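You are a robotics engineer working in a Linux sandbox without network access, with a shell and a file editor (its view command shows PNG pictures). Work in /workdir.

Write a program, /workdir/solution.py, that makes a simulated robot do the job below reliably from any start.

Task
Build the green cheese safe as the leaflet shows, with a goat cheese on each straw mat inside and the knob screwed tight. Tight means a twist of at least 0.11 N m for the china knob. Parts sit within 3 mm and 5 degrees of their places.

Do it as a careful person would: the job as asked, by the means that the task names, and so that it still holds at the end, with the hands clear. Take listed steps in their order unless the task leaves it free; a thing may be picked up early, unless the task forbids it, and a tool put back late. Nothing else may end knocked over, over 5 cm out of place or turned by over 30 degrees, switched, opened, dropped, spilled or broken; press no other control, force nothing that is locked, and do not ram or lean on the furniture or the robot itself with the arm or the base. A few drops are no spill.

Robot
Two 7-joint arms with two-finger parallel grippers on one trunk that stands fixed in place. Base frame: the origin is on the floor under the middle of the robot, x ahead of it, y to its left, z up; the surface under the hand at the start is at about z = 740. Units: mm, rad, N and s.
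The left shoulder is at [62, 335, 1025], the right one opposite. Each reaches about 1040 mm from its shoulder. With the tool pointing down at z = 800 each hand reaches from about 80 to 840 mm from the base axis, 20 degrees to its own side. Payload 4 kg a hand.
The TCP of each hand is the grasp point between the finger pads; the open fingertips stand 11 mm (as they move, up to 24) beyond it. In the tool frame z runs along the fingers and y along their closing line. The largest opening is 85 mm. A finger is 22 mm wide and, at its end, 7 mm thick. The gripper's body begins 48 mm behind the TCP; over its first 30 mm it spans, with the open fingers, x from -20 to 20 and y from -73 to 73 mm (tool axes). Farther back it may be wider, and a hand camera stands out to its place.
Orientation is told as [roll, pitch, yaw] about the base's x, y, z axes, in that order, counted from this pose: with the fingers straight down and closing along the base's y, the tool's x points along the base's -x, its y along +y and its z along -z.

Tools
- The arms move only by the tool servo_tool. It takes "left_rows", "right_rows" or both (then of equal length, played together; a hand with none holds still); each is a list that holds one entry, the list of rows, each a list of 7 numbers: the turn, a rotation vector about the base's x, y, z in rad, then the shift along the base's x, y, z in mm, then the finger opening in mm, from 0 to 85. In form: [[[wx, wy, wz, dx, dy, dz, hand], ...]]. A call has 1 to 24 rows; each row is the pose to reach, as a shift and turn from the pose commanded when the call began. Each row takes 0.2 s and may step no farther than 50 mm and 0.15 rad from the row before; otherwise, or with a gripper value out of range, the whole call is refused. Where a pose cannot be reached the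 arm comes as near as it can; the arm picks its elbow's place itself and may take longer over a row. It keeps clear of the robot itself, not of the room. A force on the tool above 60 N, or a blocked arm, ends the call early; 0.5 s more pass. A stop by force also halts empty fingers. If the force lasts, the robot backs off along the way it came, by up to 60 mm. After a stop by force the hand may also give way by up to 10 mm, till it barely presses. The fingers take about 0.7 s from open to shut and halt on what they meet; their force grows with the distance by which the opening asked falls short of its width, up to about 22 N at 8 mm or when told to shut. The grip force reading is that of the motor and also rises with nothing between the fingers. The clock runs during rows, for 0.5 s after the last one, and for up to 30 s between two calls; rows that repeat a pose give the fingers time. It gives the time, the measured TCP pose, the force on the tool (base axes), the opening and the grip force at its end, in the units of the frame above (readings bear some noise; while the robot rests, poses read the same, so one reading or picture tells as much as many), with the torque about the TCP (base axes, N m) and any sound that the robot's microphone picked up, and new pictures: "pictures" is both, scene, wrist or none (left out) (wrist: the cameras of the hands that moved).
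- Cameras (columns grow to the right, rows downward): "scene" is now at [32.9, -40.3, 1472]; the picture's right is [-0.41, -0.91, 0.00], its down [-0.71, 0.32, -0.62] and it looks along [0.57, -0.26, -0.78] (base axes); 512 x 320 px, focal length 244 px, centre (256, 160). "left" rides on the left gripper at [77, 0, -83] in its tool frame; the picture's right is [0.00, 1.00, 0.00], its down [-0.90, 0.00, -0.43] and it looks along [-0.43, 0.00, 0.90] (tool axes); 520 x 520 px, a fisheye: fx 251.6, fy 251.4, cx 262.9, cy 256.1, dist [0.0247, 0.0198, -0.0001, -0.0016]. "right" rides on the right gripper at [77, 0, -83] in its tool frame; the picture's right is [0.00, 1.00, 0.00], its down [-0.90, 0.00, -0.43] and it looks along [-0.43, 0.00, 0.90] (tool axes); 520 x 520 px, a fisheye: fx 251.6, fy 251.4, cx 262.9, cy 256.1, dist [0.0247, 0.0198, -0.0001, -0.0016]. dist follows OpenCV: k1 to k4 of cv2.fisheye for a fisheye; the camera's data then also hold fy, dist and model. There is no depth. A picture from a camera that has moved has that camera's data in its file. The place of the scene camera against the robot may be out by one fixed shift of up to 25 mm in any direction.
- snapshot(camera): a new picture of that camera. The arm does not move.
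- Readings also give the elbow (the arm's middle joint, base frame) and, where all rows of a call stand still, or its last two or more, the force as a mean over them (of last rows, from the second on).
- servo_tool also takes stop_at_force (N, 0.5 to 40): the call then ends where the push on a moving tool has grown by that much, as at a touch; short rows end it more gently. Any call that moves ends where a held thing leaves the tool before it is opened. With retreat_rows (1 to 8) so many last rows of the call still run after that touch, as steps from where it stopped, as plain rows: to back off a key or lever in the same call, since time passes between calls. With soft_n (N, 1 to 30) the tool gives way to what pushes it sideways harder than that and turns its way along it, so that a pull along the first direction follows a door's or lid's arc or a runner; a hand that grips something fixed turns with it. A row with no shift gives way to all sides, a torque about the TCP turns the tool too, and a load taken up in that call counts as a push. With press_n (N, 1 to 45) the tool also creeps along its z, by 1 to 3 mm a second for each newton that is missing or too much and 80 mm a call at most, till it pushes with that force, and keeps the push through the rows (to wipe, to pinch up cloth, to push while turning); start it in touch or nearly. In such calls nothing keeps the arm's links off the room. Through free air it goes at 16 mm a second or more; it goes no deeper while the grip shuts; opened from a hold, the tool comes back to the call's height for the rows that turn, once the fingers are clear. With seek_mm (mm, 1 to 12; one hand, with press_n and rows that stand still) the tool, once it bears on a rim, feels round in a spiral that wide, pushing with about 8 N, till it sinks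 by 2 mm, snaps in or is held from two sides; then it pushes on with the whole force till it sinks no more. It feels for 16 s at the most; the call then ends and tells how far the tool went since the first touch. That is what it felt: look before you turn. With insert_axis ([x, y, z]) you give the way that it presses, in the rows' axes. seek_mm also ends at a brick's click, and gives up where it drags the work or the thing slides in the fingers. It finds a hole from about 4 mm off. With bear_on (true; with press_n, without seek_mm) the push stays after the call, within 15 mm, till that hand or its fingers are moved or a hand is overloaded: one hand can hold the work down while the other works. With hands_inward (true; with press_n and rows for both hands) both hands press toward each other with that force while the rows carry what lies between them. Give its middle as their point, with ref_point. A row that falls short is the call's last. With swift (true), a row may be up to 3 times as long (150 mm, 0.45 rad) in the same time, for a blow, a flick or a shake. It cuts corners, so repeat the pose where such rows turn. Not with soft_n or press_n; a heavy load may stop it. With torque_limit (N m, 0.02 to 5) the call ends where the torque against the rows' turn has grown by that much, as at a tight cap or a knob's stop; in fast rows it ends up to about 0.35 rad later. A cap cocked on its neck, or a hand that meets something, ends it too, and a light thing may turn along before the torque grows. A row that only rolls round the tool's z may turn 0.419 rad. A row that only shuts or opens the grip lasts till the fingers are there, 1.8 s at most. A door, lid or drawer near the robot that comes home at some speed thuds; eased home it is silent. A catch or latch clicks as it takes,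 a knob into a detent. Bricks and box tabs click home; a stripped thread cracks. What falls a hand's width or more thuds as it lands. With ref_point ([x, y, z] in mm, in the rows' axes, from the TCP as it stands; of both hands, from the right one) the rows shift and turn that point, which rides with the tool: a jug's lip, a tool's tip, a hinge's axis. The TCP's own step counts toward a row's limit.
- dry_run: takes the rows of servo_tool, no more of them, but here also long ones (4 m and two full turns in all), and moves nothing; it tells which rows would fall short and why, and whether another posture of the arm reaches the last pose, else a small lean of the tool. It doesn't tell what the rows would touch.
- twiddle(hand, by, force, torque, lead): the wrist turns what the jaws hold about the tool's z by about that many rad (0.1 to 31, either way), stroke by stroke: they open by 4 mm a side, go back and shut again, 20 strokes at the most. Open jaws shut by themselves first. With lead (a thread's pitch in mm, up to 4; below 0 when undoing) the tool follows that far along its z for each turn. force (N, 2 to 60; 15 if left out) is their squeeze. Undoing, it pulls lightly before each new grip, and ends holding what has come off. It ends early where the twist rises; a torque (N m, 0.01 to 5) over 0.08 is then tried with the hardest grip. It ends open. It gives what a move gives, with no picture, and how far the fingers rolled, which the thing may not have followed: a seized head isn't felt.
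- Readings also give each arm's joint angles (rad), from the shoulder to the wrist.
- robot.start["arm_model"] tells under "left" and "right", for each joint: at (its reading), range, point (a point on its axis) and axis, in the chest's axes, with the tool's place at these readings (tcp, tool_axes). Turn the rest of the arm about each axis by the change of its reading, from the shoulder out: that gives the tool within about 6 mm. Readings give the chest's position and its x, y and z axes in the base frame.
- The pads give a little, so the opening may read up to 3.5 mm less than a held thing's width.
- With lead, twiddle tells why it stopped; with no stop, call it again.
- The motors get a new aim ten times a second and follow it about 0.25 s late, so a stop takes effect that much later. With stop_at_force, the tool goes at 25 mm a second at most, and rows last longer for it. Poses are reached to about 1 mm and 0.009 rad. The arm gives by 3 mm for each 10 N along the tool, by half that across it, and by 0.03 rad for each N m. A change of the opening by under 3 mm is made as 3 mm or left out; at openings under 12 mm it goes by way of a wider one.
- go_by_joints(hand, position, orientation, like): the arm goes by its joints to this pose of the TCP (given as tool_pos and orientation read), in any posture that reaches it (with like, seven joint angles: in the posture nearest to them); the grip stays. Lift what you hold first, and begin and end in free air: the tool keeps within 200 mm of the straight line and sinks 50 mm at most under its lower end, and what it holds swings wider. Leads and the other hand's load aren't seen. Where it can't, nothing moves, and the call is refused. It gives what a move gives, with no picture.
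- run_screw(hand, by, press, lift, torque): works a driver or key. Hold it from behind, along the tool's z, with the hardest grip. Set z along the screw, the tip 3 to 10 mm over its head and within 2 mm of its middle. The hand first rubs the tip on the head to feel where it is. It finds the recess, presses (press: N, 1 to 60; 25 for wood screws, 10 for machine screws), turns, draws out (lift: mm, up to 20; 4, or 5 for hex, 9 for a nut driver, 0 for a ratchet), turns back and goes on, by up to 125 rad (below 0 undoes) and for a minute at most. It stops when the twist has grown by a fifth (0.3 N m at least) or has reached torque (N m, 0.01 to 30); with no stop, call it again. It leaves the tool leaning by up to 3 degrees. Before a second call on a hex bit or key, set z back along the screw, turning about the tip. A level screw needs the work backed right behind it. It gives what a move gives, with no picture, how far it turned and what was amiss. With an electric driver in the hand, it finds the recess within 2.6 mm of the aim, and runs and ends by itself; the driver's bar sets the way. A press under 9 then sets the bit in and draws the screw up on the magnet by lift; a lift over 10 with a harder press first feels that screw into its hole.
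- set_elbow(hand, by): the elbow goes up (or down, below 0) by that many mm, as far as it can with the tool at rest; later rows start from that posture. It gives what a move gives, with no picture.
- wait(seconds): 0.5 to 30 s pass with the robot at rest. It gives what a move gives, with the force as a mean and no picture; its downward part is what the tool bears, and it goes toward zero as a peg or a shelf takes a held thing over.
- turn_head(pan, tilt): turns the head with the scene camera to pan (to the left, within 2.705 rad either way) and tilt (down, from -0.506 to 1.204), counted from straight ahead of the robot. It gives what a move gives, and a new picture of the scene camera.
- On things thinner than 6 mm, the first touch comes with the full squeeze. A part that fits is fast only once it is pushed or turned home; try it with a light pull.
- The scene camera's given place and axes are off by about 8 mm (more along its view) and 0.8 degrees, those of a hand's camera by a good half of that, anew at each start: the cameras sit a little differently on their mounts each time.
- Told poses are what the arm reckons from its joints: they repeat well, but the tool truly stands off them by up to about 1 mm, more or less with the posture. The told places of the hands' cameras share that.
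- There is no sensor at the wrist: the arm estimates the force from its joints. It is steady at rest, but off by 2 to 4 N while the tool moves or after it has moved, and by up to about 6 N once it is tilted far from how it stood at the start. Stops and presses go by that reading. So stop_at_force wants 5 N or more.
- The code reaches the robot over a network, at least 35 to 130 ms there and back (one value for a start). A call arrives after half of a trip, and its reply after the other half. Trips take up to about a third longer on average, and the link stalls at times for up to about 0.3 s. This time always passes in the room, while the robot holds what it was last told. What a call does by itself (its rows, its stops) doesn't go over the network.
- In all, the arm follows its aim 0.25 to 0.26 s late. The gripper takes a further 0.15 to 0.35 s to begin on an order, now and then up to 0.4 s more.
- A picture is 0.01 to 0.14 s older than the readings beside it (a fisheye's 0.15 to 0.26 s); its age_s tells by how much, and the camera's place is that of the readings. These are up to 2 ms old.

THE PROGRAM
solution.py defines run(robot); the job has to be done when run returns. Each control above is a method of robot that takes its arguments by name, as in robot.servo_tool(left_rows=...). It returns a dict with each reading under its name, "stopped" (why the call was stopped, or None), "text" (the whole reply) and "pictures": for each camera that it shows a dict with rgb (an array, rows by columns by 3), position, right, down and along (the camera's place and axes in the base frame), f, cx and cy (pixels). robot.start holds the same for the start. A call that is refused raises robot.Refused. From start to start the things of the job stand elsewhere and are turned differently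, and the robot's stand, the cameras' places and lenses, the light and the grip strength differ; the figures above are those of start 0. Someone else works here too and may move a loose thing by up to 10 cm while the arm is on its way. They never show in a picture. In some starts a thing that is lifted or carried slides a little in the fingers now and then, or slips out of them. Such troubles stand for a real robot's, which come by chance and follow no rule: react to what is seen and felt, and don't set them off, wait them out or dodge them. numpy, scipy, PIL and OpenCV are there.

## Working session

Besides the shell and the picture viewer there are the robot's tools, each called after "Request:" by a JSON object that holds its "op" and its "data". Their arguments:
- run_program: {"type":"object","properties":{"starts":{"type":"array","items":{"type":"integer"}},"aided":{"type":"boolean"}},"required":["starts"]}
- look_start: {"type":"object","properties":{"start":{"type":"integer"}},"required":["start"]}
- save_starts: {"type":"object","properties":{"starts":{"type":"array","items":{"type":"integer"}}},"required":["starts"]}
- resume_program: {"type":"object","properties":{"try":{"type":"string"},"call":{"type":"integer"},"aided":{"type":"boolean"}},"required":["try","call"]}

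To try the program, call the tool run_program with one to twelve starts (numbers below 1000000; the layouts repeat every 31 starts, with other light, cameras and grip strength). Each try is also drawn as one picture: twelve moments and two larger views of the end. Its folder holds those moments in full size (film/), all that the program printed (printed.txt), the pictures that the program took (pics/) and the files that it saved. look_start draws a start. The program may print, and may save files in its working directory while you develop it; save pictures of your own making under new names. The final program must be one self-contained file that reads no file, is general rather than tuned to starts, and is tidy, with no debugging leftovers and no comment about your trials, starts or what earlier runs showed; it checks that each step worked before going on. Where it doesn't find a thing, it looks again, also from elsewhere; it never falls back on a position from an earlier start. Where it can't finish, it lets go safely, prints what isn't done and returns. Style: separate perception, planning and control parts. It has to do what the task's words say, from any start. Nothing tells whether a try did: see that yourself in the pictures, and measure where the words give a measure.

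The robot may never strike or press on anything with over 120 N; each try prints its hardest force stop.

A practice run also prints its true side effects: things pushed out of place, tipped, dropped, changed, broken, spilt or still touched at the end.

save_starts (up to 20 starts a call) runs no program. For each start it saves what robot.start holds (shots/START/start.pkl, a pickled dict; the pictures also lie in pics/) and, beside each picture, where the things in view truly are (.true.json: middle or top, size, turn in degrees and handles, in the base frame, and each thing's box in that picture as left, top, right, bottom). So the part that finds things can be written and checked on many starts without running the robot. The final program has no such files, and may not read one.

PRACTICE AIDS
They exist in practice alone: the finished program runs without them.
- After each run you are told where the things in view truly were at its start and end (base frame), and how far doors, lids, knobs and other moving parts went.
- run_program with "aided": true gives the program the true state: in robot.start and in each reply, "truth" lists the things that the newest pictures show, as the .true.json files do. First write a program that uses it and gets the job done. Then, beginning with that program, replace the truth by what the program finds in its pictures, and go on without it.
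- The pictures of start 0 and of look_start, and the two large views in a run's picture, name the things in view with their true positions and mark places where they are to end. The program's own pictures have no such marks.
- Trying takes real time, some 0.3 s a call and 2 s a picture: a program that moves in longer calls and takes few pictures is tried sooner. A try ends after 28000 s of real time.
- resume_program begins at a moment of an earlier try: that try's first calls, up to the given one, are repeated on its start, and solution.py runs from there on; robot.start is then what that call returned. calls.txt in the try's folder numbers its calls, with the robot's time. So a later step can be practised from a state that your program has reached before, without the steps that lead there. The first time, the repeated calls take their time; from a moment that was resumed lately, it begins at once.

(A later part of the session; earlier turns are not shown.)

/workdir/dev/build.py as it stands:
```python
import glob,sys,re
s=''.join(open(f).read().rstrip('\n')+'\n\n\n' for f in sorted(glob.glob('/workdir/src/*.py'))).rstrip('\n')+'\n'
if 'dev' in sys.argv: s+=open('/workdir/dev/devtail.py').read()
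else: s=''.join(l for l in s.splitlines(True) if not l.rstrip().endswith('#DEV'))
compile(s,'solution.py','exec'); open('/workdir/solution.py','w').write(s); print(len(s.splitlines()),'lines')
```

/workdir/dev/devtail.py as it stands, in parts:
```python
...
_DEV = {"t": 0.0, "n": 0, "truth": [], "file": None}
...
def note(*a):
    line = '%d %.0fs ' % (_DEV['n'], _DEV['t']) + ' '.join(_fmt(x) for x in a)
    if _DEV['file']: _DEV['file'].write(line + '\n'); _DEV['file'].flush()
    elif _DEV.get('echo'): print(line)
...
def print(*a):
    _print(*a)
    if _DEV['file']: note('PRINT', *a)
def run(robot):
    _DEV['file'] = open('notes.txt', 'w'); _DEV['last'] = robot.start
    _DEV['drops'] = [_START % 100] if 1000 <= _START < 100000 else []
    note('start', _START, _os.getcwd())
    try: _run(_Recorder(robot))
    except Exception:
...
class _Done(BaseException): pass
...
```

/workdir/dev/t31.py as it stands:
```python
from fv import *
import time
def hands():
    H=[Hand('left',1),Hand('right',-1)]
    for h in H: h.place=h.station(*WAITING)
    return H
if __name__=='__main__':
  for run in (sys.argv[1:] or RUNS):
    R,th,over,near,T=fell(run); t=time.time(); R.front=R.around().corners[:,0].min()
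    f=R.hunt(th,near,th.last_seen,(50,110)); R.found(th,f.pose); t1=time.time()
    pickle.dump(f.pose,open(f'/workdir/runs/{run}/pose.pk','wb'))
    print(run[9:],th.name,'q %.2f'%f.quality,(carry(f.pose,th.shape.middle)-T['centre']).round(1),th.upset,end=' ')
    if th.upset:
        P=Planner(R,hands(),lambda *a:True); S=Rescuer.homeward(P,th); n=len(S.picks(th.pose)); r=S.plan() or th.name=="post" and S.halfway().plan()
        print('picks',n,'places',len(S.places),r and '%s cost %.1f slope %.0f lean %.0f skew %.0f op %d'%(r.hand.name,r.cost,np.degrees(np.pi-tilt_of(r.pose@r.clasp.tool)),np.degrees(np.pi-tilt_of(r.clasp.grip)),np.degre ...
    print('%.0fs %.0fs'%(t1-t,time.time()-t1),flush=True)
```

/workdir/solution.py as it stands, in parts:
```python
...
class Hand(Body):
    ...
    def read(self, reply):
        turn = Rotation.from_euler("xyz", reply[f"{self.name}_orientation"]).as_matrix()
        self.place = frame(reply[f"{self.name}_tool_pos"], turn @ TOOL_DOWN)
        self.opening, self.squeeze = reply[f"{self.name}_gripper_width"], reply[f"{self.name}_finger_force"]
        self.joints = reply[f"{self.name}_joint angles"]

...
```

Request:
{"op": "run_program", "data": {"starts": [213,214,215,216,217,218,219,220,221,222,223,224]}}

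```text
start 213: the program ran to its end; ended at 687 s after 240 calls; force stops 0; side effects: none; picture: runs/038_start213/film.png
truly, at the start (base frame, mm): cheese safe floor middle [652.0, -7.0, 754.0], turned -97.0 degrees; grooved post middle [739.0, -202.0, 810.0], turned -103.0 degrees; gauze panel middle [566.0, -194.0, 794.0], turned -8.0 degrees; grooved post middle [727.0, -259.0, 810.0], turned -103.0 degrees; gauze panel middle [560.0, -236.0, 794.0], turned -8.0 degrees; grooved post middle [714.0, -315.0, 810.0], turned -13.0 degrees; gauze panel middle [554.0, -277.0, 794.0], turned -8.0 degrees; grooved post middle [701.0, -372.0, 810.0], turned -13.0 degrees; gauze panel middle [549.0, -319.0, 794.0], turned -8.0 degrees; goat cheese middle [488.0, 30.0, 756.0], turned 158.0 degrees; goat cheese middle [917.0, 275.0, 756.0], turned -123.0 degrees; cheese safe roof middle [655.0, 198.0, 768.0], turned 91.0 degrees; china knob middle [839.0, 318.0, 757.0], turned -47.0 degrees; hive roof middle [548.0, -635.0, 768.0], turned -90.0 degrees
truly, at the end (base frame, mm): cheese safe floor middle [545.0, 3.0, 754.0], turned -100.0 degrees; grooved post middle [489.0, 82.0, 818.0], turned -100.0 degrees; gauze panel middle [612.0, -9.0, 817.0], turned -100.0 degrees; grooved post middle [623.0, 58.0, 818.0], turned 170.0 degrees; gauze panel middle [557.0, 70.0, 817.0], turned -10.0 degrees; grooved post middle [600.0, -76.0, 818.0], turned 80.0 degrees; gauze panel middle [532.0, -64.0, 817.0], turned -10.0 degrees; grooved post middle [466.0, -53.0, 818.0], turned -11.0 degrees; gauze panel middle [478.0, 15.0, 817.0], turned -100.0 degrees; goat cheese middle [562.0, -23.0, 784.0], turned 164.0 degrees; goat cheese middle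 [529.0, 25.0, 784.0], turned -134.0 degrees; cheese safe roof middle [545.0, 3.0, 896.0], turned 80.0 degrees; china knob middle [545.0, 3.0, 931.0], turned 153.0 degrees; hive roof middle [548.0, -635.0, 768.0], turned -90.0 degrees; panel holder middle [557.0, -257.0, 752.0], turned -98.0 degrees; post holder middle [720.0, -287.0, 750.0], turned -103.0 degrees
Hitch: the knob is not where it was
The cheese safe is built and its knob is tight.

start 214: the program ran to its end; ended at 648 s after 218 calls; force stops 0; side effects: none; picture: runs/038_start214/film.png
truly, at the start (base frame, mm): cheese safe floor middle [604.0, 3.0, 754.0], turned 0.0 degrees; grooved post middle [732.0, -141.0, 810.0], turned -100.0 degrees; gauze panel middle [577.0, -199.0, 794.0], turned 3.0 degrees; grooved post middle [722.0, -198.0, 810.0], turned -100.0 degrees; gauze panel middle [579.0, -240.0, 794.0], turned 3.0 degrees; grooved post middle [712.0, -255.0, 810.0], turned -10.0 degrees; gauze panel middle [581.0, -282.0, 794.0], turned 3.0 degrees; grooved post middle [702.0, -312.0, 810.0], turned -10.0 degrees; gauze panel middle [583.0, -324.0, 794.0], turned 3.0 degrees; goat cheese middle [801.0, 259.0, 756.0], turned -152.0 degrees; goat cheese middle [710.0, 146.0, 756.0], turned 28.0 degrees; cheese safe roof middle [558.0, 220.0, 768.0], turned -177.0 degrees; china knob middle [763.0, 336.0, 757.0], turned 49.0 degrees; hive roof middle [548.0, -635.0, 768.0], turned -90.0 degrees; crown board middle [710.0, -635.0, 750.0], turned -90.0 degrees; mating hive body middle [627.0, -900.0, 790.0], turned -90.0 degrees
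truly, at the end (base frame, mm): cheese safe floor middle [545.0, 0.0, 754.0], turned -3.0 degrees; grooved post middle [481.0, 72.0, 818.0], turned -93.0 degrees; gauze panel middle [614.0, -2.0, 817.0], turned -93.0 degrees; grooved post middle [610.0, -71.0, 818.0], turned 87.0 degrees; gauze panel middle [541.0, -68.0, 817.0], turned -3.0 degrees; grooved post middle [474.0, -64.0, 818.0], turned -3.0 degrees; gauze panel middle [477.0, 5.0, 817.0], turned -93.0 degrees; goat cheese middle [524.0, -20.0, 784.0], turned 145.0 degrees; goat cheese middle [568.0, 21.0, 784.0], turned 24.0 degrees; cheese safe roof middle [546.0, 1.0, 897.0], turned 177.0 degrees; china knob middle [546.0, 1.0, 931.0], turned 46.0 degrees; hive roof middle [548.0, -635.0, 768.0], turned -90.0 degrees; panel holder middle [580.0, -261.0, 752.0], turned -87.0 degrees
The cheese safe is built and its knob is tight.

start 215: the program ran to its end; ended at 1096 s after 559 calls; force stops 0; side effects: none; picture: runs/038_start215/film.png
truly, at the start (base frame, mm): cheese safe floor middle [571.0, -69.0, 754.0], turned 11.0 degrees; grooved post middle [743.0, -162.0, 810.0], turned -97.0 degrees; gauze panel middle [576.0, -224.0, 794.0], turned 11.0 degrees; grooved post middle [735.0, -220.0, 810.0], turned -97.0 degrees; gauze panel middle [584.0, -265.0, 794.0], turned 11.0 degrees; grooved post middle [728.0, -277.0, 810.0], turned -7.0 degrees; gauze panel middle [592.0, -306.0, 794.0], turned 11.0 degrees; grooved post middle [721.0, -335.0, 810.0], turned -7.0 degrees; gauze panel middle [600.0, -347.0, 794.0], turned 11.0 degrees; goat cheese middle [806.0, 226.0, 756.0], turned 99.0 degrees; goat cheese middle [724.0, 251.0, 756.0], turned -158.0 degrees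; cheese safe roof middle [574.0, 218.0, 768.0], turned -82.0 degrees; china knob middle [739.0, 58.0, 757.0], turned 46.0 degrees; panel holder middle [588.0, -286.0, 752.0], turned -79.0 degrees; post holder middle [732.0, -248.0, 750.0], turned -97.0 degrees
truly, at the end (base frame, mm): cheese safe floor middle [570.0, -71.0, 754.0], turned 12.0 degrees; grooved post middle [518.0, -151.0, 818.0], turned -78.0 degrees; gauze panel middle [637.0, -56.0, 817.0], turned -78.0 degrees; grooved post middle [623.0, 10.0, 818.0], turned -168.0 degrees; gauze panel middle [557.0, -4.0, 817.0], turned 12.0 degrees; grooved post middle [490.0, -18.0, 818.0], turned -78.0 degrees; gauze panel middle [584.0, -137.0, 817.0], turned 12.0 degrees; grooved post middle [650.0, -123.0, 818.0], turned 101.0 degrees; gauze panel middle [601.0, -348.0, 794.0], turned 11.0 degrees; goat cheese middle [587.0, -45.0, 784.0], turned 142.0 degrees; goat cheese middle [554.0, -96.0, 784.0], turned -161.0 degrees; cheese safe roof middle [574.0, 218.0, 768.0], turned -82.0 degrees; china knob middle [739.0, 58.0, 757.0], turned 46.0 degrees; panel holder middle [588.0, -286.0, 752.0], turned -79.0 degrees; hive roof middle [548.0, -685.0, 768.0], turned -90.0 degrees
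Hitch: the post slipped out of the hand
Hitch: the panel does not go in
Hitch: the panel does not go in
Hitch: the panel does not go in
Hitch: the panel does not go in
Hitch: the panel does not go in
Hitch: the panel does not go in
Hitch: the panel does not go in
Hitch: a part could not be set in as it was held
Hitch: the panel does not go in
Hitch: the panel does not go in
Hitch: the panel does not go in
Not done: slide the panels between the posts; set the roof on the posts; screw the knob tight.

start 216: the program ran to its end; ended at 644 s after 219 calls; force stops 0; side effects: none; picture: runs/038_start216/film.png
truly, at the start (base frame, mm): cheese safe floor middle [613.0, 35.0, 754.0], turned -87.0 degrees; grooved post middle [683.0, -139.0, 810.0], turned -93.0 degrees; gauze panel middle [498.0, -136.0, 794.0], turned 17.0 degrees; grooved post middle [680.0, -197.0, 810.0], turned -93.0 degrees; gauze panel middle [510.0, -176.0, 794.0], turned 17.0 degrees; grooved post middle [676.0, -255.0, 810.0], turned -3.0 degrees; gauze panel middle [523.0, -216.0, 794.0], turned 17.0 degrees; grooved post middle [673.0, -313.0, 810.0], turned -3.0 degrees; gauze panel middle [535.0, -256.0, 794.0], turned 17.0 degrees; goat cheese middle [665.0, 360.0, 756.0], turned -83.0 degrees; goat cheese middle [770.0, 426.0, 756.0], turned -21.0 degrees; cheese safe roof middle [499.0, 249.0, 768.0], turned -93.0 degrees; china knob middle [733.0, 348.0, 757.0], turned -142.0 degrees; panel holder middle [516.0, -196.0, 752.0], turned -73.0 degrees; post holder middle [678.0, -226.0, 750.0], turned -93.0 degrees; cheese safe leaflet middle [824.0, 96.0, 873.0], turned -90.0 degrees
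truly, at the end (base frame, mm): cheese safe floor middle [523.0, 28.0, 754.0], turned -91.0 degrees; grooved post middle [456.0, 97.0, 818.0], turned -91.0 degrees; gauze panel middle [591.0, 26.0, 817.0], turned 89.0 degrees; grooved post middle [592.0, 95.0, 818.0], turned 179.0 degrees; gauze panel middle [524.0, 96.0, 817.0], turned -1.0 degrees; grooved post middle [590.0, -41.0, 818.0], turned 89.0 degrees; gauze panel middle [521.0, -40.0, 817.0], turned -1.0 degrees; grooved post middle [454.0, -39.0, 818.0], turned -1.0 degrees; gauze panel middle [455.0, 29.0, 817.0], turned -91.0 degrees; goat cheese middle [545.0, 6.0, 784.0], turned -84.0 degrees; goat cheese middle [503.0, 51.0, 784.0], turned 22.0 degrees; cheese safe roof middle [523.0, 28.0, 897.0], turned -91.0 degrees; china knob middle [523.0, 28.0, 931.0], turned -142.0 degrees; hive roof middle [498.0, -585.0, 768.0], turned -90.0 degrees; panel holder middle [516.0, -194.0, 752.0], turned -73.0 degrees; crown board middle [660.0, -585.0, 750.0], turned -90.0 degrees
Hitch: the knob is not where it was
The cheese safe is built and its knob is tight.

start 217: the program ran to its end; ended at 647 s after 214 calls; force stops 0; side effects: none; picture: runs/038_start217/film.png
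truly, at the start (base frame, mm): cheese safe floor middle [566.0, -163.0, 754.0], turned -82.0 degrees; grooved post middle [629.0, -356.0, 810.0], turned -93.0 degrees; gauze panel middle [461.0, -346.0, 794.0], turned 1.0 degrees; grooved post middle [626.0, -414.0, 810.0], turned -93.0 degrees; gauze panel middle [461.0, -387.0, 794.0], turned 1.0 degrees; grooved post middle [623.0, -472.0, 810.0], turned -3.0 degrees; gauze panel middle [462.0, -429.0, 794.0], turned 1.0 degrees; grooved post middle [620.0, -530.0, 810.0], turned -3.0 degrees; gauze panel middle [463.0, -471.0, 794.0], turned 1.0 degrees; goat cheese middle [608.0, -4.0, 756.0], turned -23.0 degrees; goat cheese middle [638.0, 198.0, 756.0], turned 38.0 degrees; cheese safe roof middle [470.0, 65.0, 768.0], turned -90.0 degrees; china knob middle [470.0, 227.0, 757.0], turned -16.0 degrees; panel holder middle [462.0, -408.0, 752.0], turned -89.0 degrees; post holder middle [624.0, -443.0, 750.0], turned -93.0 degrees; cheese safe leaflet middle [784.0, -150.0, 873.0], turned -90.0 degrees
truly, at the end (base frame, mm): cheese safe floor middle [566.0, -163.0, 754.0], turned -82.0 degrees; grooved post middle [489.0, -105.0, 818.0], turned -81.0 degrees; gauze panel middle [634.0, -154.0, 817.0], turned -82.0 degrees; grooved post middle [624.0, -86.0, 818.0], turned -171.0 degrees; gauze panel middle [556.0, -95.0, 817.0], turned 8.0 degrees; grooved post middle [509.0, -240.0, 818.0], turned 8.0 degrees; gauze panel middle [499.0, -173.0, 817.0], turned 98.0 degrees; grooved post middle [643.0, -221.0, 818.0], turned 98.0 degrees; gauze panel middle [576.0, -230.0, 817.0], turned 8.0 degrees; goat cheese middle [543.0, -144.0, 784.0], turned 31.0 degrees; cheese safe roof middle [566.0,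 -163.0, 896.0], turned -82.0 degrees; china knob middle [566.0, -163.0, 931.0], turned -22.0 degrees; panel holder middle [462.0, -409.0, 752.0], turned -89.0 degrees; post holder middle [624.0, -443.0, 750.0], turned -93.0 degrees; hive roof middle [448.0, -785.0, 768.0], turned -90.0 degrees
The cheese safe is built and its knob is tight.

start 218: the program ran to its end; ended at 1059 s after 350 calls; force stops 0; side effects: none; picture: runs/038_start218/film.png
truly, at the start (base frame, mm): cheese safe floor middle [527.0, 54.0, 754.0], turned 177.0 degrees; grooved post middle [635.0, -172.0, 810.0], turned -87.0 degrees; gauze panel middle [492.0, -141.0, 794.0], turned -1.0 degrees; grooved post middle [638.0, -230.0, 810.0], turned -87.0 degrees; gauze panel middle [491.0, -183.0, 794.0], turned -1.0 degrees; grooved post middle [641.0, -288.0, 810.0], turned 3.0 degrees; gauze panel middle [490.0, -225.0, 794.0], turned -1.0 degrees; grooved post middle [644.0, -346.0, 810.0], turned 3.0 degrees; gauze panel middle [489.0, -267.0, 794.0], turned -1.0 degrees; goat cheese middle [777.0, 342.0, 756.0], turned -175.0 degrees; goat cheese middle [595.0, 413.0, 756.0], turned 14.0 degrees; cheese safe roof middle [585.0, 264.0, 768.0], turned -92.0 degrees; china knob middle [703.0, 417.0, 757.0], turned -69.0 degrees; panel holder middle [490.0, -204.0, 752.0], turned -91.0 degrees; post holder middle [640.0, -259.0, 750.0], turned -87.0 degrees; cheese safe leaflet middle [811.0, 31.0, 873.0], turned -88.0 degrees
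truly, at the end (base frame, mm): cheese safe floor middle [527.0, 54.0, 754.0], turned 177.0 degrees; grooved post middle [635.0, -172.0, 810.0], turned -87.0 degrees; gauze panel middle [492.0, -141.0, 794.0], turned -1.0 degrees; grooved post middle [633.0, -250.0, 807.0], turned -90.0 degrees; gauze panel middle [491.0, -183.0, 794.0], turned -1.0 degrees; grooved post middle [642.0, -304.0, 812.0], turned 3.0 degrees; gauze panel middle [490.0, -225.0, 794.0], turned -1.0 degrees; grooved post middle [644.0, -346.0, 810.0], turned 3.0 degrees; gauze panel middle [489.0, -267.0, 794.0], turned -1.0 degrees; goat cheese middle [501.0, 35.0, 784.0], turned -178.0 degrees; goat cheese middle [549.0, 76.0, 784.0], turned 10.0 degrees; cheese safe roof middle [585.0, 264.0, 768.0], turned -92.0 degrees; china knob middle [703.0, 417.0, 757.0], turned -69.0 degrees; hive roof middle [498.0, -585.0, 768.0], turned -90.0 degrees; panel holder middle [490.0, -204.0, 752.0], turned -91.0 degrees; post holder middle [640.0, -259.0, 750.0], turned -87.0 degrees
Hitch: the post slipped out of the hand
Hitch: no hand gets at the fallen post
Hitch: no hand gets at the fallen post
Hitch: no hand gets at the fallen post
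Hitch: no hand gets at the fallen post
Hitch: no hand gets at the fallen post
Hitch: no hand gets at the fallen post
Hitch: no hand gets at the fallen post
Hitch: no hand gets at the fallen post
Hitch: no hand gets at the fallen post
Hitch: no hand gets at the fallen post
Hitch: no hand gets at the fallen post
Hitch: no hand gets at the fallen post
Hitch: no hand gets at the fallen post
Not done: stand the posts in the floor; slide the panels between the posts; set the roof on the posts; screw the knob tight.

start 219: the program ran to its end; ended at 626 s after 217 calls; force stops 0; side effects: none; picture: runs/038_start219/film.png
truly, at the start (base frame, mm): cheese safe floor middle [647.0, -93.0, 754.0], turned -73.0 degrees; grooved post middle [743.0, -316.0, 810.0], turned -79.0 degrees; gauze panel middle [610.0, -280.0, 794.0], turned -10.0 degrees; grooved post middle [753.0, -373.0, 810.0], turned -79.0 degrees; gauze panel middle [603.0, -322.0, 794.0], turned -10.0 degrees; grooved post middle [764.0, -430.0, 810.0], turned 11.0 degrees; gauze panel middle [596.0, -363.0, 794.0], turned -10.0 degrees; grooved post middle [775.0, -487.0, 810.0], turned 11.0 degrees; gauze panel middle [589.0, -405.0, 794.0], turned -10.0 degrees; goat cheese middle [875.0, 239.0, 756.0], turned 125.0 degrees; goat cheese middle [766.0, 165.0, 756.0], turned 55.0 degrees; cheese safe roof middle [605.0, 141.0, 768.0], turned 88.0 degrees; china knob middle [743.0, 289.0, 757.0], turned -105.0 degrees; panel holder middle [600.0, -342.0, 752.0], turned -100.0 degrees; post holder middle [759.0, -402.0, 750.0], turned -79.0 degrees
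truly, at the end (base frame, mm): cheese safe floor middle [615.0, -106.0, 754.0], turned -75.0 degrees; grooved post middle [566.0, -189.0, 818.0], turned 14.0 degrees; gauze panel middle [598.0, -40.0, 817.0], turned 14.0 degrees; grooved post middle [664.0, -23.0, 818.0], turned -166.0 degrees; gauze panel middle [631.0, -173.0, 817.0], turned 14.0 degrees; grooved post middle [698.0, -155.0, 818.0], turned 104.0 degrees; gauze panel middle [549.0, -123.0, 817.0], turned -76.0 degrees; grooved post middle [532.0, -57.0, 818.0], turned -76.0 degrees; gauze panel middle [681.0, -90.0, 817.0], turned 104.0 degrees; goat cheese middle [589.0, -92.0, 784.0], turned 104.0 degrees; goat cheese middle [641.0, -123.0, 784.0], turned 55.0 degrees; cheese safe roof middle [615.0, -107.0, 896.0], turned 105.0 degrees; china knob middle [615.0, -107.0, 931.0], turned -135.0 degrees; panel holder middle [600.0, -343.0, 752.0], turned -100.0 degrees; hive roof middle [598.0, -735.0, 768.0], turned -90.0 degrees; post holder middle [759.0, -402.0, 750.0], turned -79.0 degrees
The cheese safe is built and its knob is tight.

start 220: the program ran to its end; ended at 807 s after 277 calls; force stops 0; side effects: none; picture: runs/038_start220/film.png
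truly, at the start (base frame, mm): cheese safe floor middle [457.0, 44.0, 754.0], turned 96.0 degrees; grooved post middle [613.0, -152.0, 810.0], turned -86.0 degrees; gauze panel middle [451.0, -98.0, 794.0], turned 2.0 degrees; grooved post middle [616.0, -210.0, 810.0], turned -86.0 degrees; gauze panel middle [452.0, -140.0, 794.0], turned 2.0 degrees; grooved post middle [620.0, -268.0, 810.0], turned 4.0 degrees; gauze panel middle [453.0, -182.0, 794.0], turned 2.0 degrees; grooved post middle [624.0, -326.0, 810.0], turned 4.0 degrees; gauze panel middle [454.0, -224.0, 794.0], turned 2.0 degrees; goat cheese middle [612.0, 100.0, 756.0], turned -72.0 degrees; goat cheese middle [757.0, 330.0, 756.0], turned 30.0 degrees; cheese safe roof middle [548.0, 303.0, 768.0], turned -77.0 degrees; china knob middle [708.0, 429.0, 757.0], turned 156.0 degrees; panel holder middle [452.0, -161.0, 752.0], turned -88.0 degrees; post holder middle [618.0, -239.0, 750.0], turned -86.0 degrees; cheese safe leaflet middle [767.0, -67.0, 873.0], turned -91.0 degrees
truly, at the end (base frame, mm): cheese safe floor middle [457.0, 44.0, 754.0], turned 96.0 degrees; grooved post middle [383.0, 105.0, 818.0], turned -85.0 degrees; gauze panel middle [525.0, 50.0, 817.0], turned -85.0 degrees; grooved post middle [396.0, -30.0, 818.0], turned 5.0 degrees; gauze panel middle [463.0, -23.0, 817.0], turned 5.0 degrees; grooved post middle [531.0, -17.0, 818.0], turned 95.0 degrees; gauze panel middle [389.0, 38.0, 817.0], turned -85.0 degrees; goat cheese middle [481.0, 25.0, 784.0], turned -66.0 degrees; goat cheese middle [437.0, 65.0, 784.0], turned 19.0 degrees; cheese safe roof middle [457.0, 44.0, 897.0], turned -84.0 degrees; china knob middle [457.0, 44.0, 931.0], turned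 162.0 degrees; hive roof middle [448.0, -585.0, 768.0], turned -90.0 degrees; crown board middle [610.0, -585.0, 750.0], turned -90.0 degrees; panel holder middle [452.0, -161.0, 752.0], turned -88.0 degrees; post holder middle [616.0, -231.0, 750.0], turned -85.0 degrees
Hitch: the cheese slipped out of the hand
Hitch: the post slipped out of the hand
The cheese safe is built and its knob is tight.

start 221: the program ran to its end; ended at 608 s after 196 calls; force stops 0; side effects: none; picture: runs/038_start221/film.png
truly, at the start (base frame, mm): cheese safe floor middle [514.0, 39.0, 754.0], turned -99.0 degrees; grooved post middle [612.0, -163.0, 810.0], turned -96.0 degrees; gauze panel middle [442.0, -125.0, 794.0], turned 9.0 degrees; grooved post middle [606.0, -221.0, 810.0], turned -96.0 degrees; gauze panel middle [448.0, -167.0, 794.0], turned 9.0 degrees; grooved post middle [600.0, -279.0, 810.0], turned -6.0 degrees; gauze panel middle [455.0, -208.0, 794.0], turned 9.0 degrees; grooved post middle [594.0, -336.0, 810.0], turned -6.0 degrees; gauze panel middle [461.0, -250.0, 794.0], turned 9.0 degrees; goat cheese middle [746.0, 292.0, 756.0], turned -142.0 degrees; goat cheese middle [623.0, 365.0, 756.0], turned 28.0 degrees; cheese safe roof middle [475.0, 294.0, 768.0], turned -87.0 degrees; china knob middle [490.0, 438.0, 757.0], turned -126.0 degrees; panel holder middle [452.0, -188.0, 752.0], turned -81.0 degrees; post holder middle [603.0, -250.0, 750.0], turned -96.0 degrees; cheese safe leaflet middle [773.0, -6.0, 873.0], turned -91.0 degrees
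truly, at the end (base frame, mm): cheese safe floor middle [514.0, 39.0, 754.0], turned -99.0 degrees; grooved post middle [458.0, 117.0, 818.0], turned -100.0 degrees; grooved post middle [592.0, 95.0, 818.0], turned 171.0 degrees; gauze panel middle [581.0, 27.0, 817.0], turned 80.0 degrees; grooved post middle [435.0, -17.0, 818.0], turned -10.0 degrees; gauze panel middle [446.0, 50.0, 817.0], turned 81.0 degrees; grooved post middle [570.0, -40.0, 818.0], turned 81.0 degrees; gauze panel middle [502.0, -28.0, 817.0], turned -10.0 degrees; goat cheese middle [533.0, 13.0, 784.0], turned -151.0 degrees; goat cheese middle [496.0, 65.0, 784.0], turned 3.0 degrees; cheese safe roof middle [514.0, 39.0, 896.0], turned -99.0 degrees; china knob middle [514.0, 39.0, 931.0], turned -119.0 degrees; hive roof middle [448.0, -585.0, 768.0], turned -90.0 degrees; crown board middle [610.0, -585.0, 750.0], turned -90.0 degrees; panel holder middle [452.0, -188.0, 752.0], turned -81.0 degrees; post holder middle [603.0, -250.0, 750.0], turned -96.0 degrees
The cheese safe is built and its knob is tight.

start 222: the program ran to its end; ended at 670 s after 232 calls; force stops 0; side effects: none; picture: runs/038_start222/film.png
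truly, at the start (base frame, mm): cheese safe floor middle [588.0, 47.0, 754.0], turned -92.0 degrees; grooved post middle [671.0, -95.0, 810.0], turned -95.0 degrees; gauze panel middle [498.0, -138.0, 794.0], turned 13.0 degrees; grooved post middle [666.0, -153.0, 810.0], turned -95.0 degrees; gauze panel middle [507.0, -179.0, 794.0], turned 13.0 degrees; grooved post middle [661.0, -211.0, 810.0], turned -5.0 degrees; gauze panel middle [517.0, -220.0, 794.0], turned 13.0 degrees; grooved post middle [656.0, -269.0, 810.0], turned -5.0 degrees; gauze panel middle [527.0, -261.0, 794.0], turned 13.0 degrees; goat cheese middle [653.0, 317.0, 756.0], turned 109.0 degrees; goat cheese middle [834.0, 282.0, 756.0], turned 29.0 degrees; cheese safe roof middle [506.0, 285.0, 768.0], turned -83.0 degrees; china knob middle [674.0, 218.0, 757.0], turned 124.0 degrees; panel holder middle [512.0, -199.0, 752.0], turned -77.0 degrees; post holder middle [663.0, -182.0, 750.0], turned -95.0 degrees; cheese safe leaflet middle [828.0, -5.0, 873.0], turned -93.0 degrees
truly, at the end (base frame, mm): cheese safe floor middle [514.0, 46.0, 754.0], turned -95.0 degrees; grooved post middle [452.0, 120.0, 818.0], turned -95.0 degrees; gauze panel middle [581.0, 38.0, 817.0], turned 84.0 degrees; grooved post middle [575.0, -29.0, 818.0], turned 84.0 degrees; gauze panel middle [446.0, 52.0, 817.0], turned -96.0 degrees; grooved post middle [439.0, -16.0, 818.0], turned -6.0 degrees; gauze panel middle [507.0, -22.0, 817.0], turned -6.0 degrees; goat cheese middle [534.0, 22.0, 784.0], turned 104.0 degrees; goat cheese middle [494.0, 68.0, 784.0], turned 22.0 degrees; cheese safe roof middle [513.0, 45.0, 897.0], turned -95.0 degrees; china knob middle [513.0, 45.0, 931.0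], turned 119.0 degrees; hive roof middle [498.0, -585.0, 768.0], turned -90.0 degrees; panel holder middle [512.0, -199.0, 752.0], turned -76.0 degrees; crown board middle [660.0, -585.0, 750.0], turned -90.0 degrees
Hitch: the fingers did not shut on the cheese
The cheese safe is built and its knob is tight.

start 223: the program ran to its end; ended at 749 s after 254 calls; force stops 0; side effects: none; picture: runs/038_start223/film.png
truly, at the start (base frame, mm): cheese safe floor middle [611.0, -80.0, 754.0], turned -91.0 degrees; grooved post middle [690.0, -219.0, 810.0], turned -93.0 degrees; gauze panel middle [505.0, -244.0, 794.0], turned 5.0 degrees; grooved post middle [688.0, -277.0, 810.0], turned -93.0 degrees; gauze panel middle [509.0, -286.0, 794.0], turned 5.0 degrees; grooved post middle [685.0, -335.0, 810.0], turned -3.0 degrees; gauze panel middle [512.0, -328.0, 794.0], turned 5.0 degrees; grooved post middle [682.0, -393.0, 810.0], turned -3.0 degrees; gauze panel middle [516.0, -370.0, 794.0], turned 5.0 degrees; goat cheese middle [836.0, 240.0, 756.0], turned -156.0 degrees; goat cheese middle [675.0, 141.0, 756.0], turned 33.0 degrees; cheese safe roof middle [508.0, 151.0, 768.0], turned 100.0 degrees; china knob middle [703.0, 329.0, 757.0], turned -78.0 degrees; panel holder middle [510.0, -307.0, 752.0], turned -85.0 degrees; post holder middle [686.0, -306.0, 750.0], turned -93.0 degrees; cheese safe leaflet middle [834.0, -50.0, 873.0], turned -90.0 degrees
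truly, at the end (base frame, mm): cheese safe floor middle [611.0, -80.0, 754.0], turned -91.0 degrees; grooved post middle [544.0, -11.0, 818.0], turned -91.0 degrees; gauze panel middle [679.0, -82.0, 817.0], turned -91.0 degrees; grooved post middle [680.0, -13.0, 818.0], turned 179.0 degrees; gauze panel middle [613.0, -12.0, 817.0], turned -1.0 degrees; grooved post middle [542.0, -147.0, 818.0], turned -1.0 degrees; gauze panel middle [609.0, -148.0, 817.0], turned -1.0 degrees; grooved post middle [678.0, -149.0, 818.0], turned 88.0 degrees; gauze panel middle [543.0, -79.0, 817.0], turned 89.0 degrees; goat cheese middle [590.0, -57.0, 784.0], turned -171.0 degrees; goat cheese middle [632.0, -100.0, 784.0], turned 32.0 degrees; cheese safe roof middle [611.0, -80.0, 897.0], turned 90.0 degrees; china knob middle [611.0, -80.0, 931.0], turned -77.0 degrees; panel holder middle [510.0, -307.0, 752.0], turned -85.0 degrees; hive roof middle [498.0, -685.0, 768.0], turned -90.0 degrees; post holder middle [686.0, -306.0, 750.0], turned -93.0 degrees
Hitch: the panel slipped out of the hand
The cheese safe is built and its knob is tight.

start 224: the program ran to its end; ended at 688 s after 235 calls; force stops 0; side effects: none; picture: runs/038_start224/film.png
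truly, at the start (base frame, mm): cheese safe floor middle [593.0, -62.0, 754.0], turned 91.0 degrees; grooved post middle [711.0, -209.0, 810.0], turned -89.0 degrees; gauze panel middle [542.0, -220.0, 794.0], turned 26.0 degrees; grooved post middle [712.0, -267.0, 810.0], turned -89.0 degrees; gauze panel middle [560.0, -258.0, 794.0], turned 26.0 degrees; grooved post middle [714.0, -324.0, 810.0], turned 1.0 degrees; gauze panel middle [579.0, -295.0, 794.0], turned 26.0 degrees; grooved post middle [715.0, -382.0, 810.0], turned 1.0 degrees; gauze panel middle [597.0, -333.0, 794.0], turned 26.0 degrees; goat cheese middle [708.0, 184.0, 756.0], turned -128.0 degrees; goat cheese middle [901.0, 250.0, 756.0], turned -169.0 degrees; cheese safe roof middle [558.0, 163.0, 768.0], turned -88.0 degrees; china knob middle [729.0, 72.0, 757.0], turned -31.0 degrees; hive roof middle [548.0, -685.0, 768.0], turned -90.0 degrees
truly, at the end (base frame, mm): cheese safe floor middle [593.0, -62.0, 754.0], turned 90.0 degrees; grooved post middle [525.0, 6.0, 818.0], turned -90.0 degrees; gauze panel middle [525.0, -62.0, 817.0], turned 89.0 degrees; grooved post middle [661.0, 6.0, 818.0], turned 179.0 degrees; gauze panel middle [592.0, -130.0, 817.0], turned -1.0 degrees; grooved post middle [525.0, -130.0, 818.0], turned -1.0 degrees; gauze panel middle [594.0, 6.0, 817.0], turned -1.0 degrees; grooved post middle [661.0, -131.0, 818.0], turned 89.0 degrees; gauze panel middle [661.0, -63.0, 817.0], turned 89.0 degrees; goat cheese middle [615.0, -86.0, 784.0], turned -127.0 degrees; goat cheese middle [572.0, -41.0, 784.0], turned 158.0 degrees; cheese safe roof middle [593.0, -62.0, 897.0], turned -91.0 degrees; china knob middle [593.0, -62.0, 931.0], turned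 -32.0 degrees; panel holder middle [569.0, -276.0, 752.0], turned -64.0 degrees; hive roof middle [548.0, -685.0, 768.0], turned -90.0 degrees; post holder middle [713.0, -295.0, 750.0], turned -89.0 degrees
Hitch: the cheese is not where it was
The cheese safe is built and its knob is tight.
```

View /workdir/runs/038_start218/film.png

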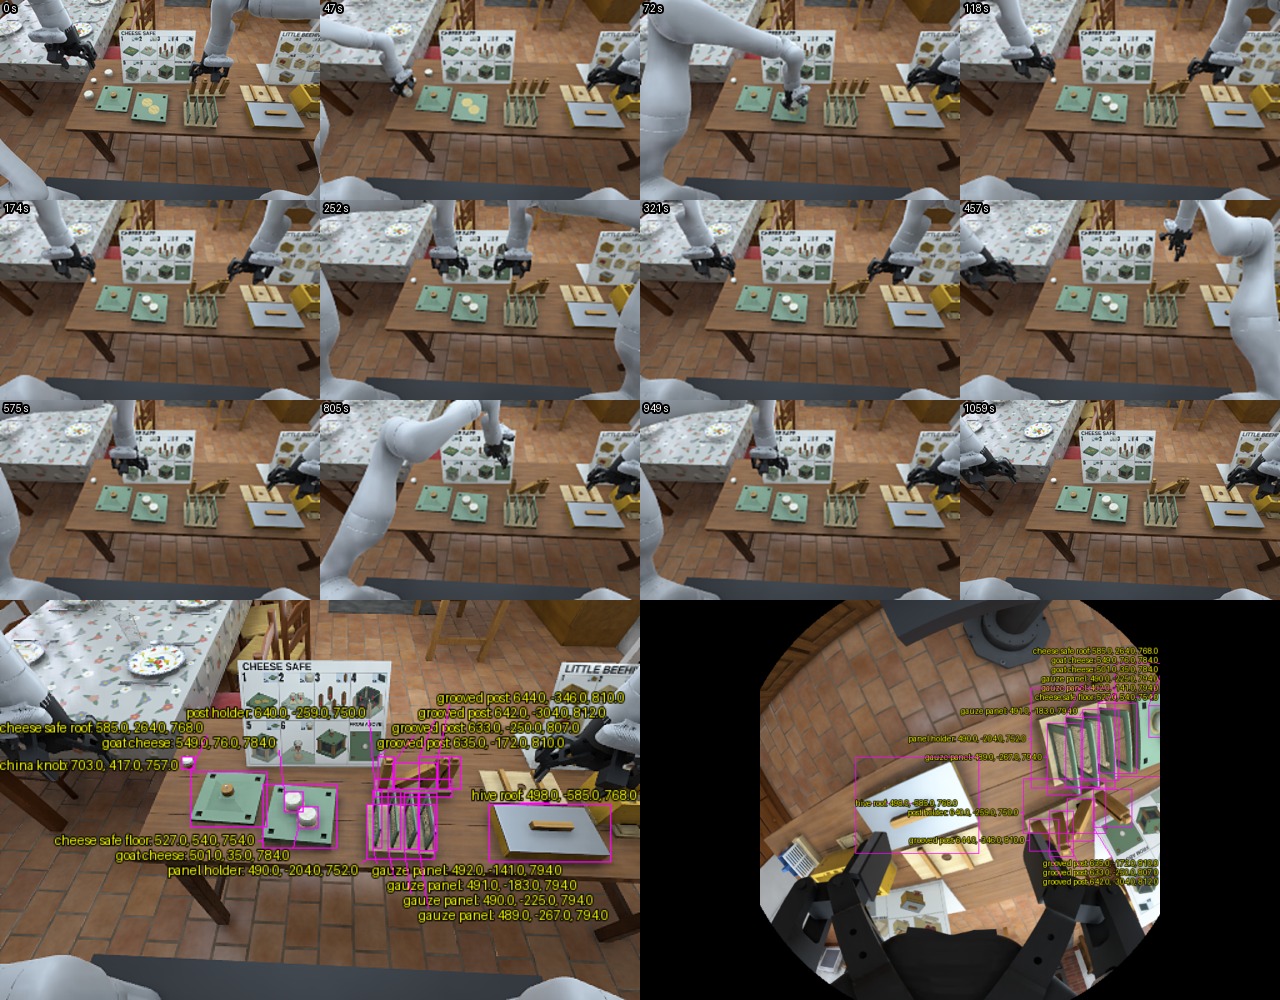

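```bash
cd /workdir; cp solution.py dev/sol_038.py; cp -r src dev/src_038; ls runs/038_start215 runs/038_start218; ls runs/038_start218/pics | wc -l; cat dev/key.sh dev/show.py dev/lp.py dev/st.py dev/resume.py; df -h /workdir | tail -1
```

```text
runs/038_start215:
calls.txt
film
film.png
pics
printed.txt
solution.py

runs/038_start218:
calls.txt
film
film.png
pics
printed.txt
solution.py
668
#!/bin/bash
# key events of runs
for d in "$@"; do echo "== $(basename $d)"; grep -E "PRINT|found|rescue|dragged|picked|CAUGHT|CRASH|REFUSED|INJECTED|relay|pull|short|SOUND" $d/notes.txt | cut -c1-${W:-170} | head -${N:-30}; done
from pv import *
from rp import records
ims=[]
for spec in sys.argv[1:]:
    run,ns=spec.split(':'); ns=[int(x) for x in ns.split(',')]
    for i,(n,a,r) in enumerate(records(run)):
        if i in ns:
            for h,p in r['pictures'].items():
                x0,y0,x1,y1=[int(x) for x in os.environ.get('B','60,60,460,460').split(',')]
                ims.append(label(p['rgb'][y0:y1,x0:x1,::-1][::-1,::-1].copy(),'%s #%d'%(run[4:],i),int(os.environ.get('S',480))))
mont(ims,int(os.environ.get('C',4)),'/workdir/v/a.png')
from rp import *
run,a,b=sys.argv[1],int(sys.argv[2]),int(sys.argv[3])
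print([i for i,(n,_,r) in enumerate(records(run)) if a<=i<=b and not isinstance(r,str) and r.get('pictures')])
from t35 import *
def st(spec):
    run,_,n=spec.partition(':')
    if not n: return state(run)
    S=pickle.load(open(f'/workdir/runs/{run}/state{n}.pk','rb')); R=Room(); R.front=S['front']; ob=lambda b:None if b is None or isinstance(b,str) else R.things[b]
    for t,(b,p,built,upset,seen,seats) in zip(R.things,S['things']): t.bearer,t.place,t.built,t.upset,t.last_seen,t.seats=ob(b),p,built,upset,seen,[(ob(b),p) for b,p in seats]
    return R,[t for t in R.things if t.upset][0]
def desc(r): return r and '%s cost %.1f slope %.0f lean %.0f skew %.0f op %d'%(r.hand.name,r.cost,np.degrees(np.pi-tilt_of(r.pose@r.clasp.tool)),np.degrees(np.pi-tilt_of(r.clasp.grip)),np.degrees(np.linalg.norm(turn_between(r.clasp.grip,r.clasp.tool))),r.clasp.opening)
if __name__=='__main__':
    ims=[]
    for spec in sys.argv[1:]:
        R,th=st(spec); P=Planner(R,hands(),lambda *a:True); S=Rescuer.homeward(P,th); t=time.time(); r=S.plan(); t1=time.time(); extra=[]; pose=th.pose
        print(spec,th.name,'tilt %.0f'%np.degrees(tilt_of(pose)),'picks',len(S.picks(pose)),desc(r),'%.1fs'%(t1-t),end=' ')
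        if not r:
            d=S.drag(); print('drag',d and (d.hand.name,round(d.cost,1),d.shift.round()),'%.0fs'%(time.time()-t1),end=' ')
            if d:
                extra=[(carry(shifted(pose,d.shift),th.shape.corners),(0,0,255)),(carry(d.tool,slab((24,11,14))),(255,0,0))]; th.put(shifted(pose,d.shift)); r=S.plan(); th.put(pose); print(desc(r),end='')
        if r: extra+=[(carry(r.pose@r.clasp.tool,b),(255,0,255)) for b in gripper_blocks(r.clasp.opening)]
        print(); ims.append(label(plot(R,th,extra),spec[9:],480))
    mont(ims,min(4,len(ims)),'/workdir/v/a.png')
"""python3 resume.py [stop] RUN[:N] ... : dev build with states embedded"""
import sys,os,pickle,base64,glob,subprocess,numpy as np
subprocess.run(['python3','/workdir/dev/build.py','dev']); S={}
for spec in [a for a in sys.argv[1:] if a!='stop']:
    run,_,n=spec.partition(':'); d=f'/workdir/runs/{run}'; start=int(run.split('start')[1])
    if os.path.exists(d+'/fell.pk'):
        e=pickle.load(open(d+'/fell.pk','rb'))
        s=dict(n=e['n'][0],front=np.inf,mounts=e['mounts'],aims={'left':85.,'right':85.},things=[(b,p,built,False,e['spot'] if i==e['thing'] else None,[]) for i,(_,b,p,built) in enumerate(e['state'])])
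    else: s=pickle.load(open(d+f'/state{n}.pk' if n else min(glob.glob(d+'/state*.pk'),key=lambda f:int(f.split('state')[1][:-3])),'rb'))
    s['run']=run; S[start]=s; print(run,'call',s['n'])
open('/workdir/solution.py','a').write('import base64\n_STATES = _pk.loads(base64.b64decode(%r)); _STOP = %r\n'%(base64.b64encode(pickle.dumps(S)),'stop' in sys.argv))
/dev/vda        252G   15G   67G  19% /
```

```bash
cd /workdir; python3 - <<'EOF'
s=open('dev/devtail.py').read()
if '_HALT' not in s:
    s=s.replace('''    if _DEV['file']: note('PRINT', *a)
''','''    if _DEV['file']: note('PRINT', *a)
    for text, count in _HALT:
        _DEV[text] = _DEV.get(text, 0) + (text in str(a[0]))
        if _DEV[text] >= count: raise _Done()
_HALT = [('does not go in', 2), ('no hand gets at', 3)]
''')
    open('dev/devtail.py','w').write(s)
EOF
python3 dev/build.py dev; sed -i "s/('does not go in', 2), ('no hand gets at', 3)/('does not go in', 1), ('no hand gets at', 2)/" solution.py; cat dev/rp.py dev/t35.py | head -120
```

```text
2422 lines
"""Replays a run with its own solution.py; collects every near look (kind, views, state)."""
import sys,pickle,os,types,io,contextlib
import numpy as np
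def records(run):
    with open(f'/workdir/runs/{run}/log.pk','rb') as f:
        while True:
            try: yield pickle.load(f)
            except EOFError: return
class End(BaseException): pass
class Fake:
    class Refused(Exception): pass
    def __init__(s,run,g): s.it=records(run); s.start=next(s.it)[2]; s.g=g; s.last=s.start
    def __getattr__(s,name):
        def call(**a):
            try: n,args,r=next(s.it)
            except StopIteration: raise End()
            assert n==name,(n,name)
            s.g['_DEV']['n']+=1
            if isinstance(r,str): raise s.Refused(r)
            s.g['_DEV']['t']=r.get('time_s',0)
            if r.get('truth'): s.g['_DEV']['truth']=r['truth']
            s.last=r; return r
        return call
def collect(run):
    g={'__name__':'sol'}; exec(compile(open(f'/workdir/runs/{run}/solution.py').read(),'sol','exec'),g); out=[]; fk=Fake(run,g); R=g['Room']
    def state(room): return [(t.name,None if t.bearer is None else room.things.index(t.bearer) if t.bearer in room.things else ('hand',t.bearer.name,t.bearer.pose.copy()),None if t.place is None else t.place.copy(),t.built) for t in room.things]
    def wrapm(name):
        f=getattr(R,name)
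        def w(self,thing,views,*a,**k):
            if name=='sight_held': return f(self,thing,views,*a,**k)
            V=views if isinstance(views,list) else [views]
            hands=[[h for h in('left','right') if h in fk.last.get('pictures',{}) and np.allclose(fk.last['pictures'][h]['position'],v.told[:3,3])][0] for v in V]
            e=dict(kind=name,run=run,n=g['_DEV']['n'],thing=self.things.index(thing),name=thing.name,state=state(self),args=a,hands=hands,mounts=[v.mount.copy() for v in V],reply=fk.last)
            r=f(self,thing,views,*a,**k); e['result']=getattr(r,'name',r); e['after']=state(self); out.append(e); return r
        setattr(R,name,w)
    for m in('sight','settle','sight_held'): wrapm(m)
    try:
        with contextlib.redirect_stdout(io.StringIO()): g['_run'](fk)
    except End: pass
    except Exception as e: print('replay ended',repr(e))
    pickle.dump(out,open(f'/workdir/runs/{run}/fits.pk','wb')); return out
if __name__=='__main__':
    for r in sys.argv[1:]: print(r,len(collect(r)),flush=True)
from t31 import *
def plot(R,th,extra=(),c=None,sc=1.2,size=480):
    im=np.full((size,size,3),255,np.uint8); c=carry(th.pose,th.shape.middle) if c is None else c
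    P=lambda p:(size/2-(p-c)[...,1::-1]*sc).round().astype(np.int32)
    for _,k in R.around(th).solids: g=int(np.clip(220-(k[:,2].max()-740)*1.3,0,255)); cv2.polylines(im,[cv2.convexHull(P(k))],True,(g,g,g))
    cv2.polylines(im,[cv2.convexHull(P(carry(th.pose,th.shape.corners)))],True,(0,150,0),2)
    for pts,col in extra: cv2.polylines(im,[cv2.convexHull(P(pts))],True,col,1)
    return im
def state(run):
    R,th,over,near,T=fell(run); R.front=R.around().corners[:,0].min(); R.found(th,pickle.load(open(f'/workdir/runs/{run}/pose.pk','rb'))); return R,th
if __name__=='__main__':
    R,th=state('017_start1104'); P=Planner(R,hands(),lambda *a:True); rel=P.relief(th); out=[]
    for L in likenesses('post'):
        for c in clasps('post'):
            t=th.pose@L@c.tool; s=np.pi-tilt_of(t)
            if s<STEEPEST:
                pts=carry(t,gripper_skin(c.opening,26)); cells=rel.cells(pts); rel.depth(pts,2); d=rel.maps[2][cells[:,0],cells[:,1]]-pts[:,2]; k=d.argmax()
                out.append((d[k].round(1),round(np.degrees(s)),gripper_skin(c.opening,26)[k].round().tolist(),pts[k].round().tolist()))
    for o in sorted(out)[:8]: print(o)
    ims=[plot(R,th)]; R,th=state('018_start1708'); ims.append(plot(R,th)); mont(ims,2,'/workdir/v/a.png')
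```

Request:
{"op": "run_program", "data": {"starts": [215,218], "aided": true}}

```text
start 215: the program ran to its end; ended at 617 s after 204 calls; force stops 0; side effects: none; picture: runs/039_start215/film.png
truly, at the start (base frame, mm): cheese safe floor middle [571.0, -69.0, 754.0], turned 11.0 degrees; grooved post middle [743.0, -162.0, 810.0], turned -97.0 degrees; gauze panel middle [576.0, -224.0, 794.0], turned 11.0 degrees; grooved post middle [735.0, -220.0, 810.0], turned -97.0 degrees; gauze panel middle [584.0, -265.0, 794.0], turned 11.0 degrees; grooved post middle [728.0, -277.0, 810.0], turned -7.0 degrees; gauze panel middle [592.0, -306.0, 794.0], turned 11.0 degrees; grooved post middle [721.0, -335.0, 810.0], turned -7.0 degrees; gauze panel middle [600.0, -347.0, 794.0], turned 11.0 degrees; goat cheese middle [806.0, 226.0, 756.0], turned 99.0 degrees; goat cheese middle [724.0, 251.0, 756.0], turned -158.0 degrees; cheese safe roof middle [574.0, 218.0, 768.0], turned -82.0 degrees; china knob middle [739.0, 58.0, 757.0], turned 46.0 degrees; panel holder middle [588.0, -286.0, 752.0], turned -79.0 degrees; post holder middle [732.0, -248.0, 750.0], turned -97.0 degrees
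truly, at the end (base frame, mm): cheese safe floor middle [571.0, -69.0, 754.0], turned 9.0 degrees; grooved post middle [515.0, -147.0, 818.0], turned 9.0 degrees; gauze panel middle [638.0, -58.0, 817.0], turned -81.0 degrees; grooved post middle [627.0, 9.0, 818.0], turned -171.0 degrees; gauze panel middle [560.0, -2.0, 817.0], turned 9.0 degrees; grooved post middle [493.0, -13.0, 818.0], turned -81.0 degrees; gauze panel middle [581.0, -136.0, 817.0], turned 9.0 degrees; grooved post middle [649.0, -125.0, 818.0], turned 99.0 degrees; gauze panel middle [504.0, -79.0, 817.0], turned 99.0 degrees; goat cheese middle [589.0, -46.0, 784.0], turned 139.0 degrees; goat cheese middle [553.0, -95.0, 784.0], turned -164.0 degrees; cheese safe roof middle [571.0, -69.0, 896.0], turned -81.0 degrees; china knob middle [571.0, -69.0, 931.0], turned 37.0 degrees; panel holder middle [588.0, -286.0, 752.0], turned -79.0 degrees; hive roof middle [548.0, -685.0, 768.0], turned -90.0 degrees
The cheese safe is built and its knob is tight.
time 616.6 calls 204 cpu 24

start 218: the program ran to its end; ended at 793 s after 288 calls; force stops 0; side effects: none; picture: runs/039_start218/film.png
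truly, at the start (base frame, mm): cheese safe floor middle [527.0, 54.0, 754.0], turned 177.0 degrees; grooved post middle [635.0, -172.0, 810.0], turned -87.0 degrees; gauze panel middle [492.0, -141.0, 794.0], turned -1.0 degrees; grooved post middle [638.0, -230.0, 810.0], turned -87.0 degrees; gauze panel middle [491.0, -183.0, 794.0], turned -1.0 degrees; grooved post middle [641.0, -288.0, 810.0], turned 3.0 degrees; gauze panel middle [490.0, -225.0, 794.0], turned -1.0 degrees; grooved post middle [644.0, -346.0, 810.0], turned 3.0 degrees; gauze panel middle [489.0, -267.0, 794.0], turned -1.0 degrees; goat cheese middle [777.0, 342.0, 756.0], turned -175.0 degrees; goat cheese middle [595.0, 413.0, 756.0], turned 14.0 degrees; cheese safe roof middle [585.0, 264.0, 768.0], turned -92.0 degrees; china knob middle [703.0, 417.0, 757.0], turned -69.0 degrees; panel holder middle [490.0, -204.0, 752.0], turned -91.0 degrees; post holder middle [640.0, -259.0, 750.0], turned -87.0 degrees; cheese safe leaflet middle [811.0, 31.0, 873.0], turned -88.0 degrees
truly, at the end (base frame, mm): cheese safe floor middle [526.0, 54.0, 754.0], turned 176.0 degrees; grooved post middle [463.0, 127.0, 818.0], turned -94.0 degrees; gauze panel middle [594.0, 49.0, 817.0], turned 86.0 degrees; grooved post middle [454.0, -9.0, 818.0], turned -4.0 degrees; gauze panel middle [521.0, -14.0, 817.0], turned -4.0 degrees; grooved post middle [589.0, -18.0, 818.0], turned 86.0 degrees; gauze panel middle [458.0, 59.0, 817.0], turned -94.0 degrees; goat cheese middle [503.0, 34.0, 784.0], turned -178.0 degrees; goat cheese middle [550.0, 76.0, 784.0], turned 2.0 degrees; cheese safe roof middle [526.0, 54.0, 897.0], turned -93.0 degrees; china knob middle [526.0, 54.0, 931.0],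 turned -72.0 degrees; hive roof middle [498.0, -585.0, 768.0], turned -90.0 degrees; panel holder middle [490.0, -204.0, 752.0], turned -91.0 degrees; post holder middle [640.0, -259.0, 750.0], turned -87.0 degrees; crown board middle [660.0, -585.0, 750.0], turned -90.0 degrees
Hitch: the cheese is not where it was
Hitch: the cheese does not show on the floor
The cheese safe is built and its knob is tight.
time 793.3 calls 288 cpu 50
```

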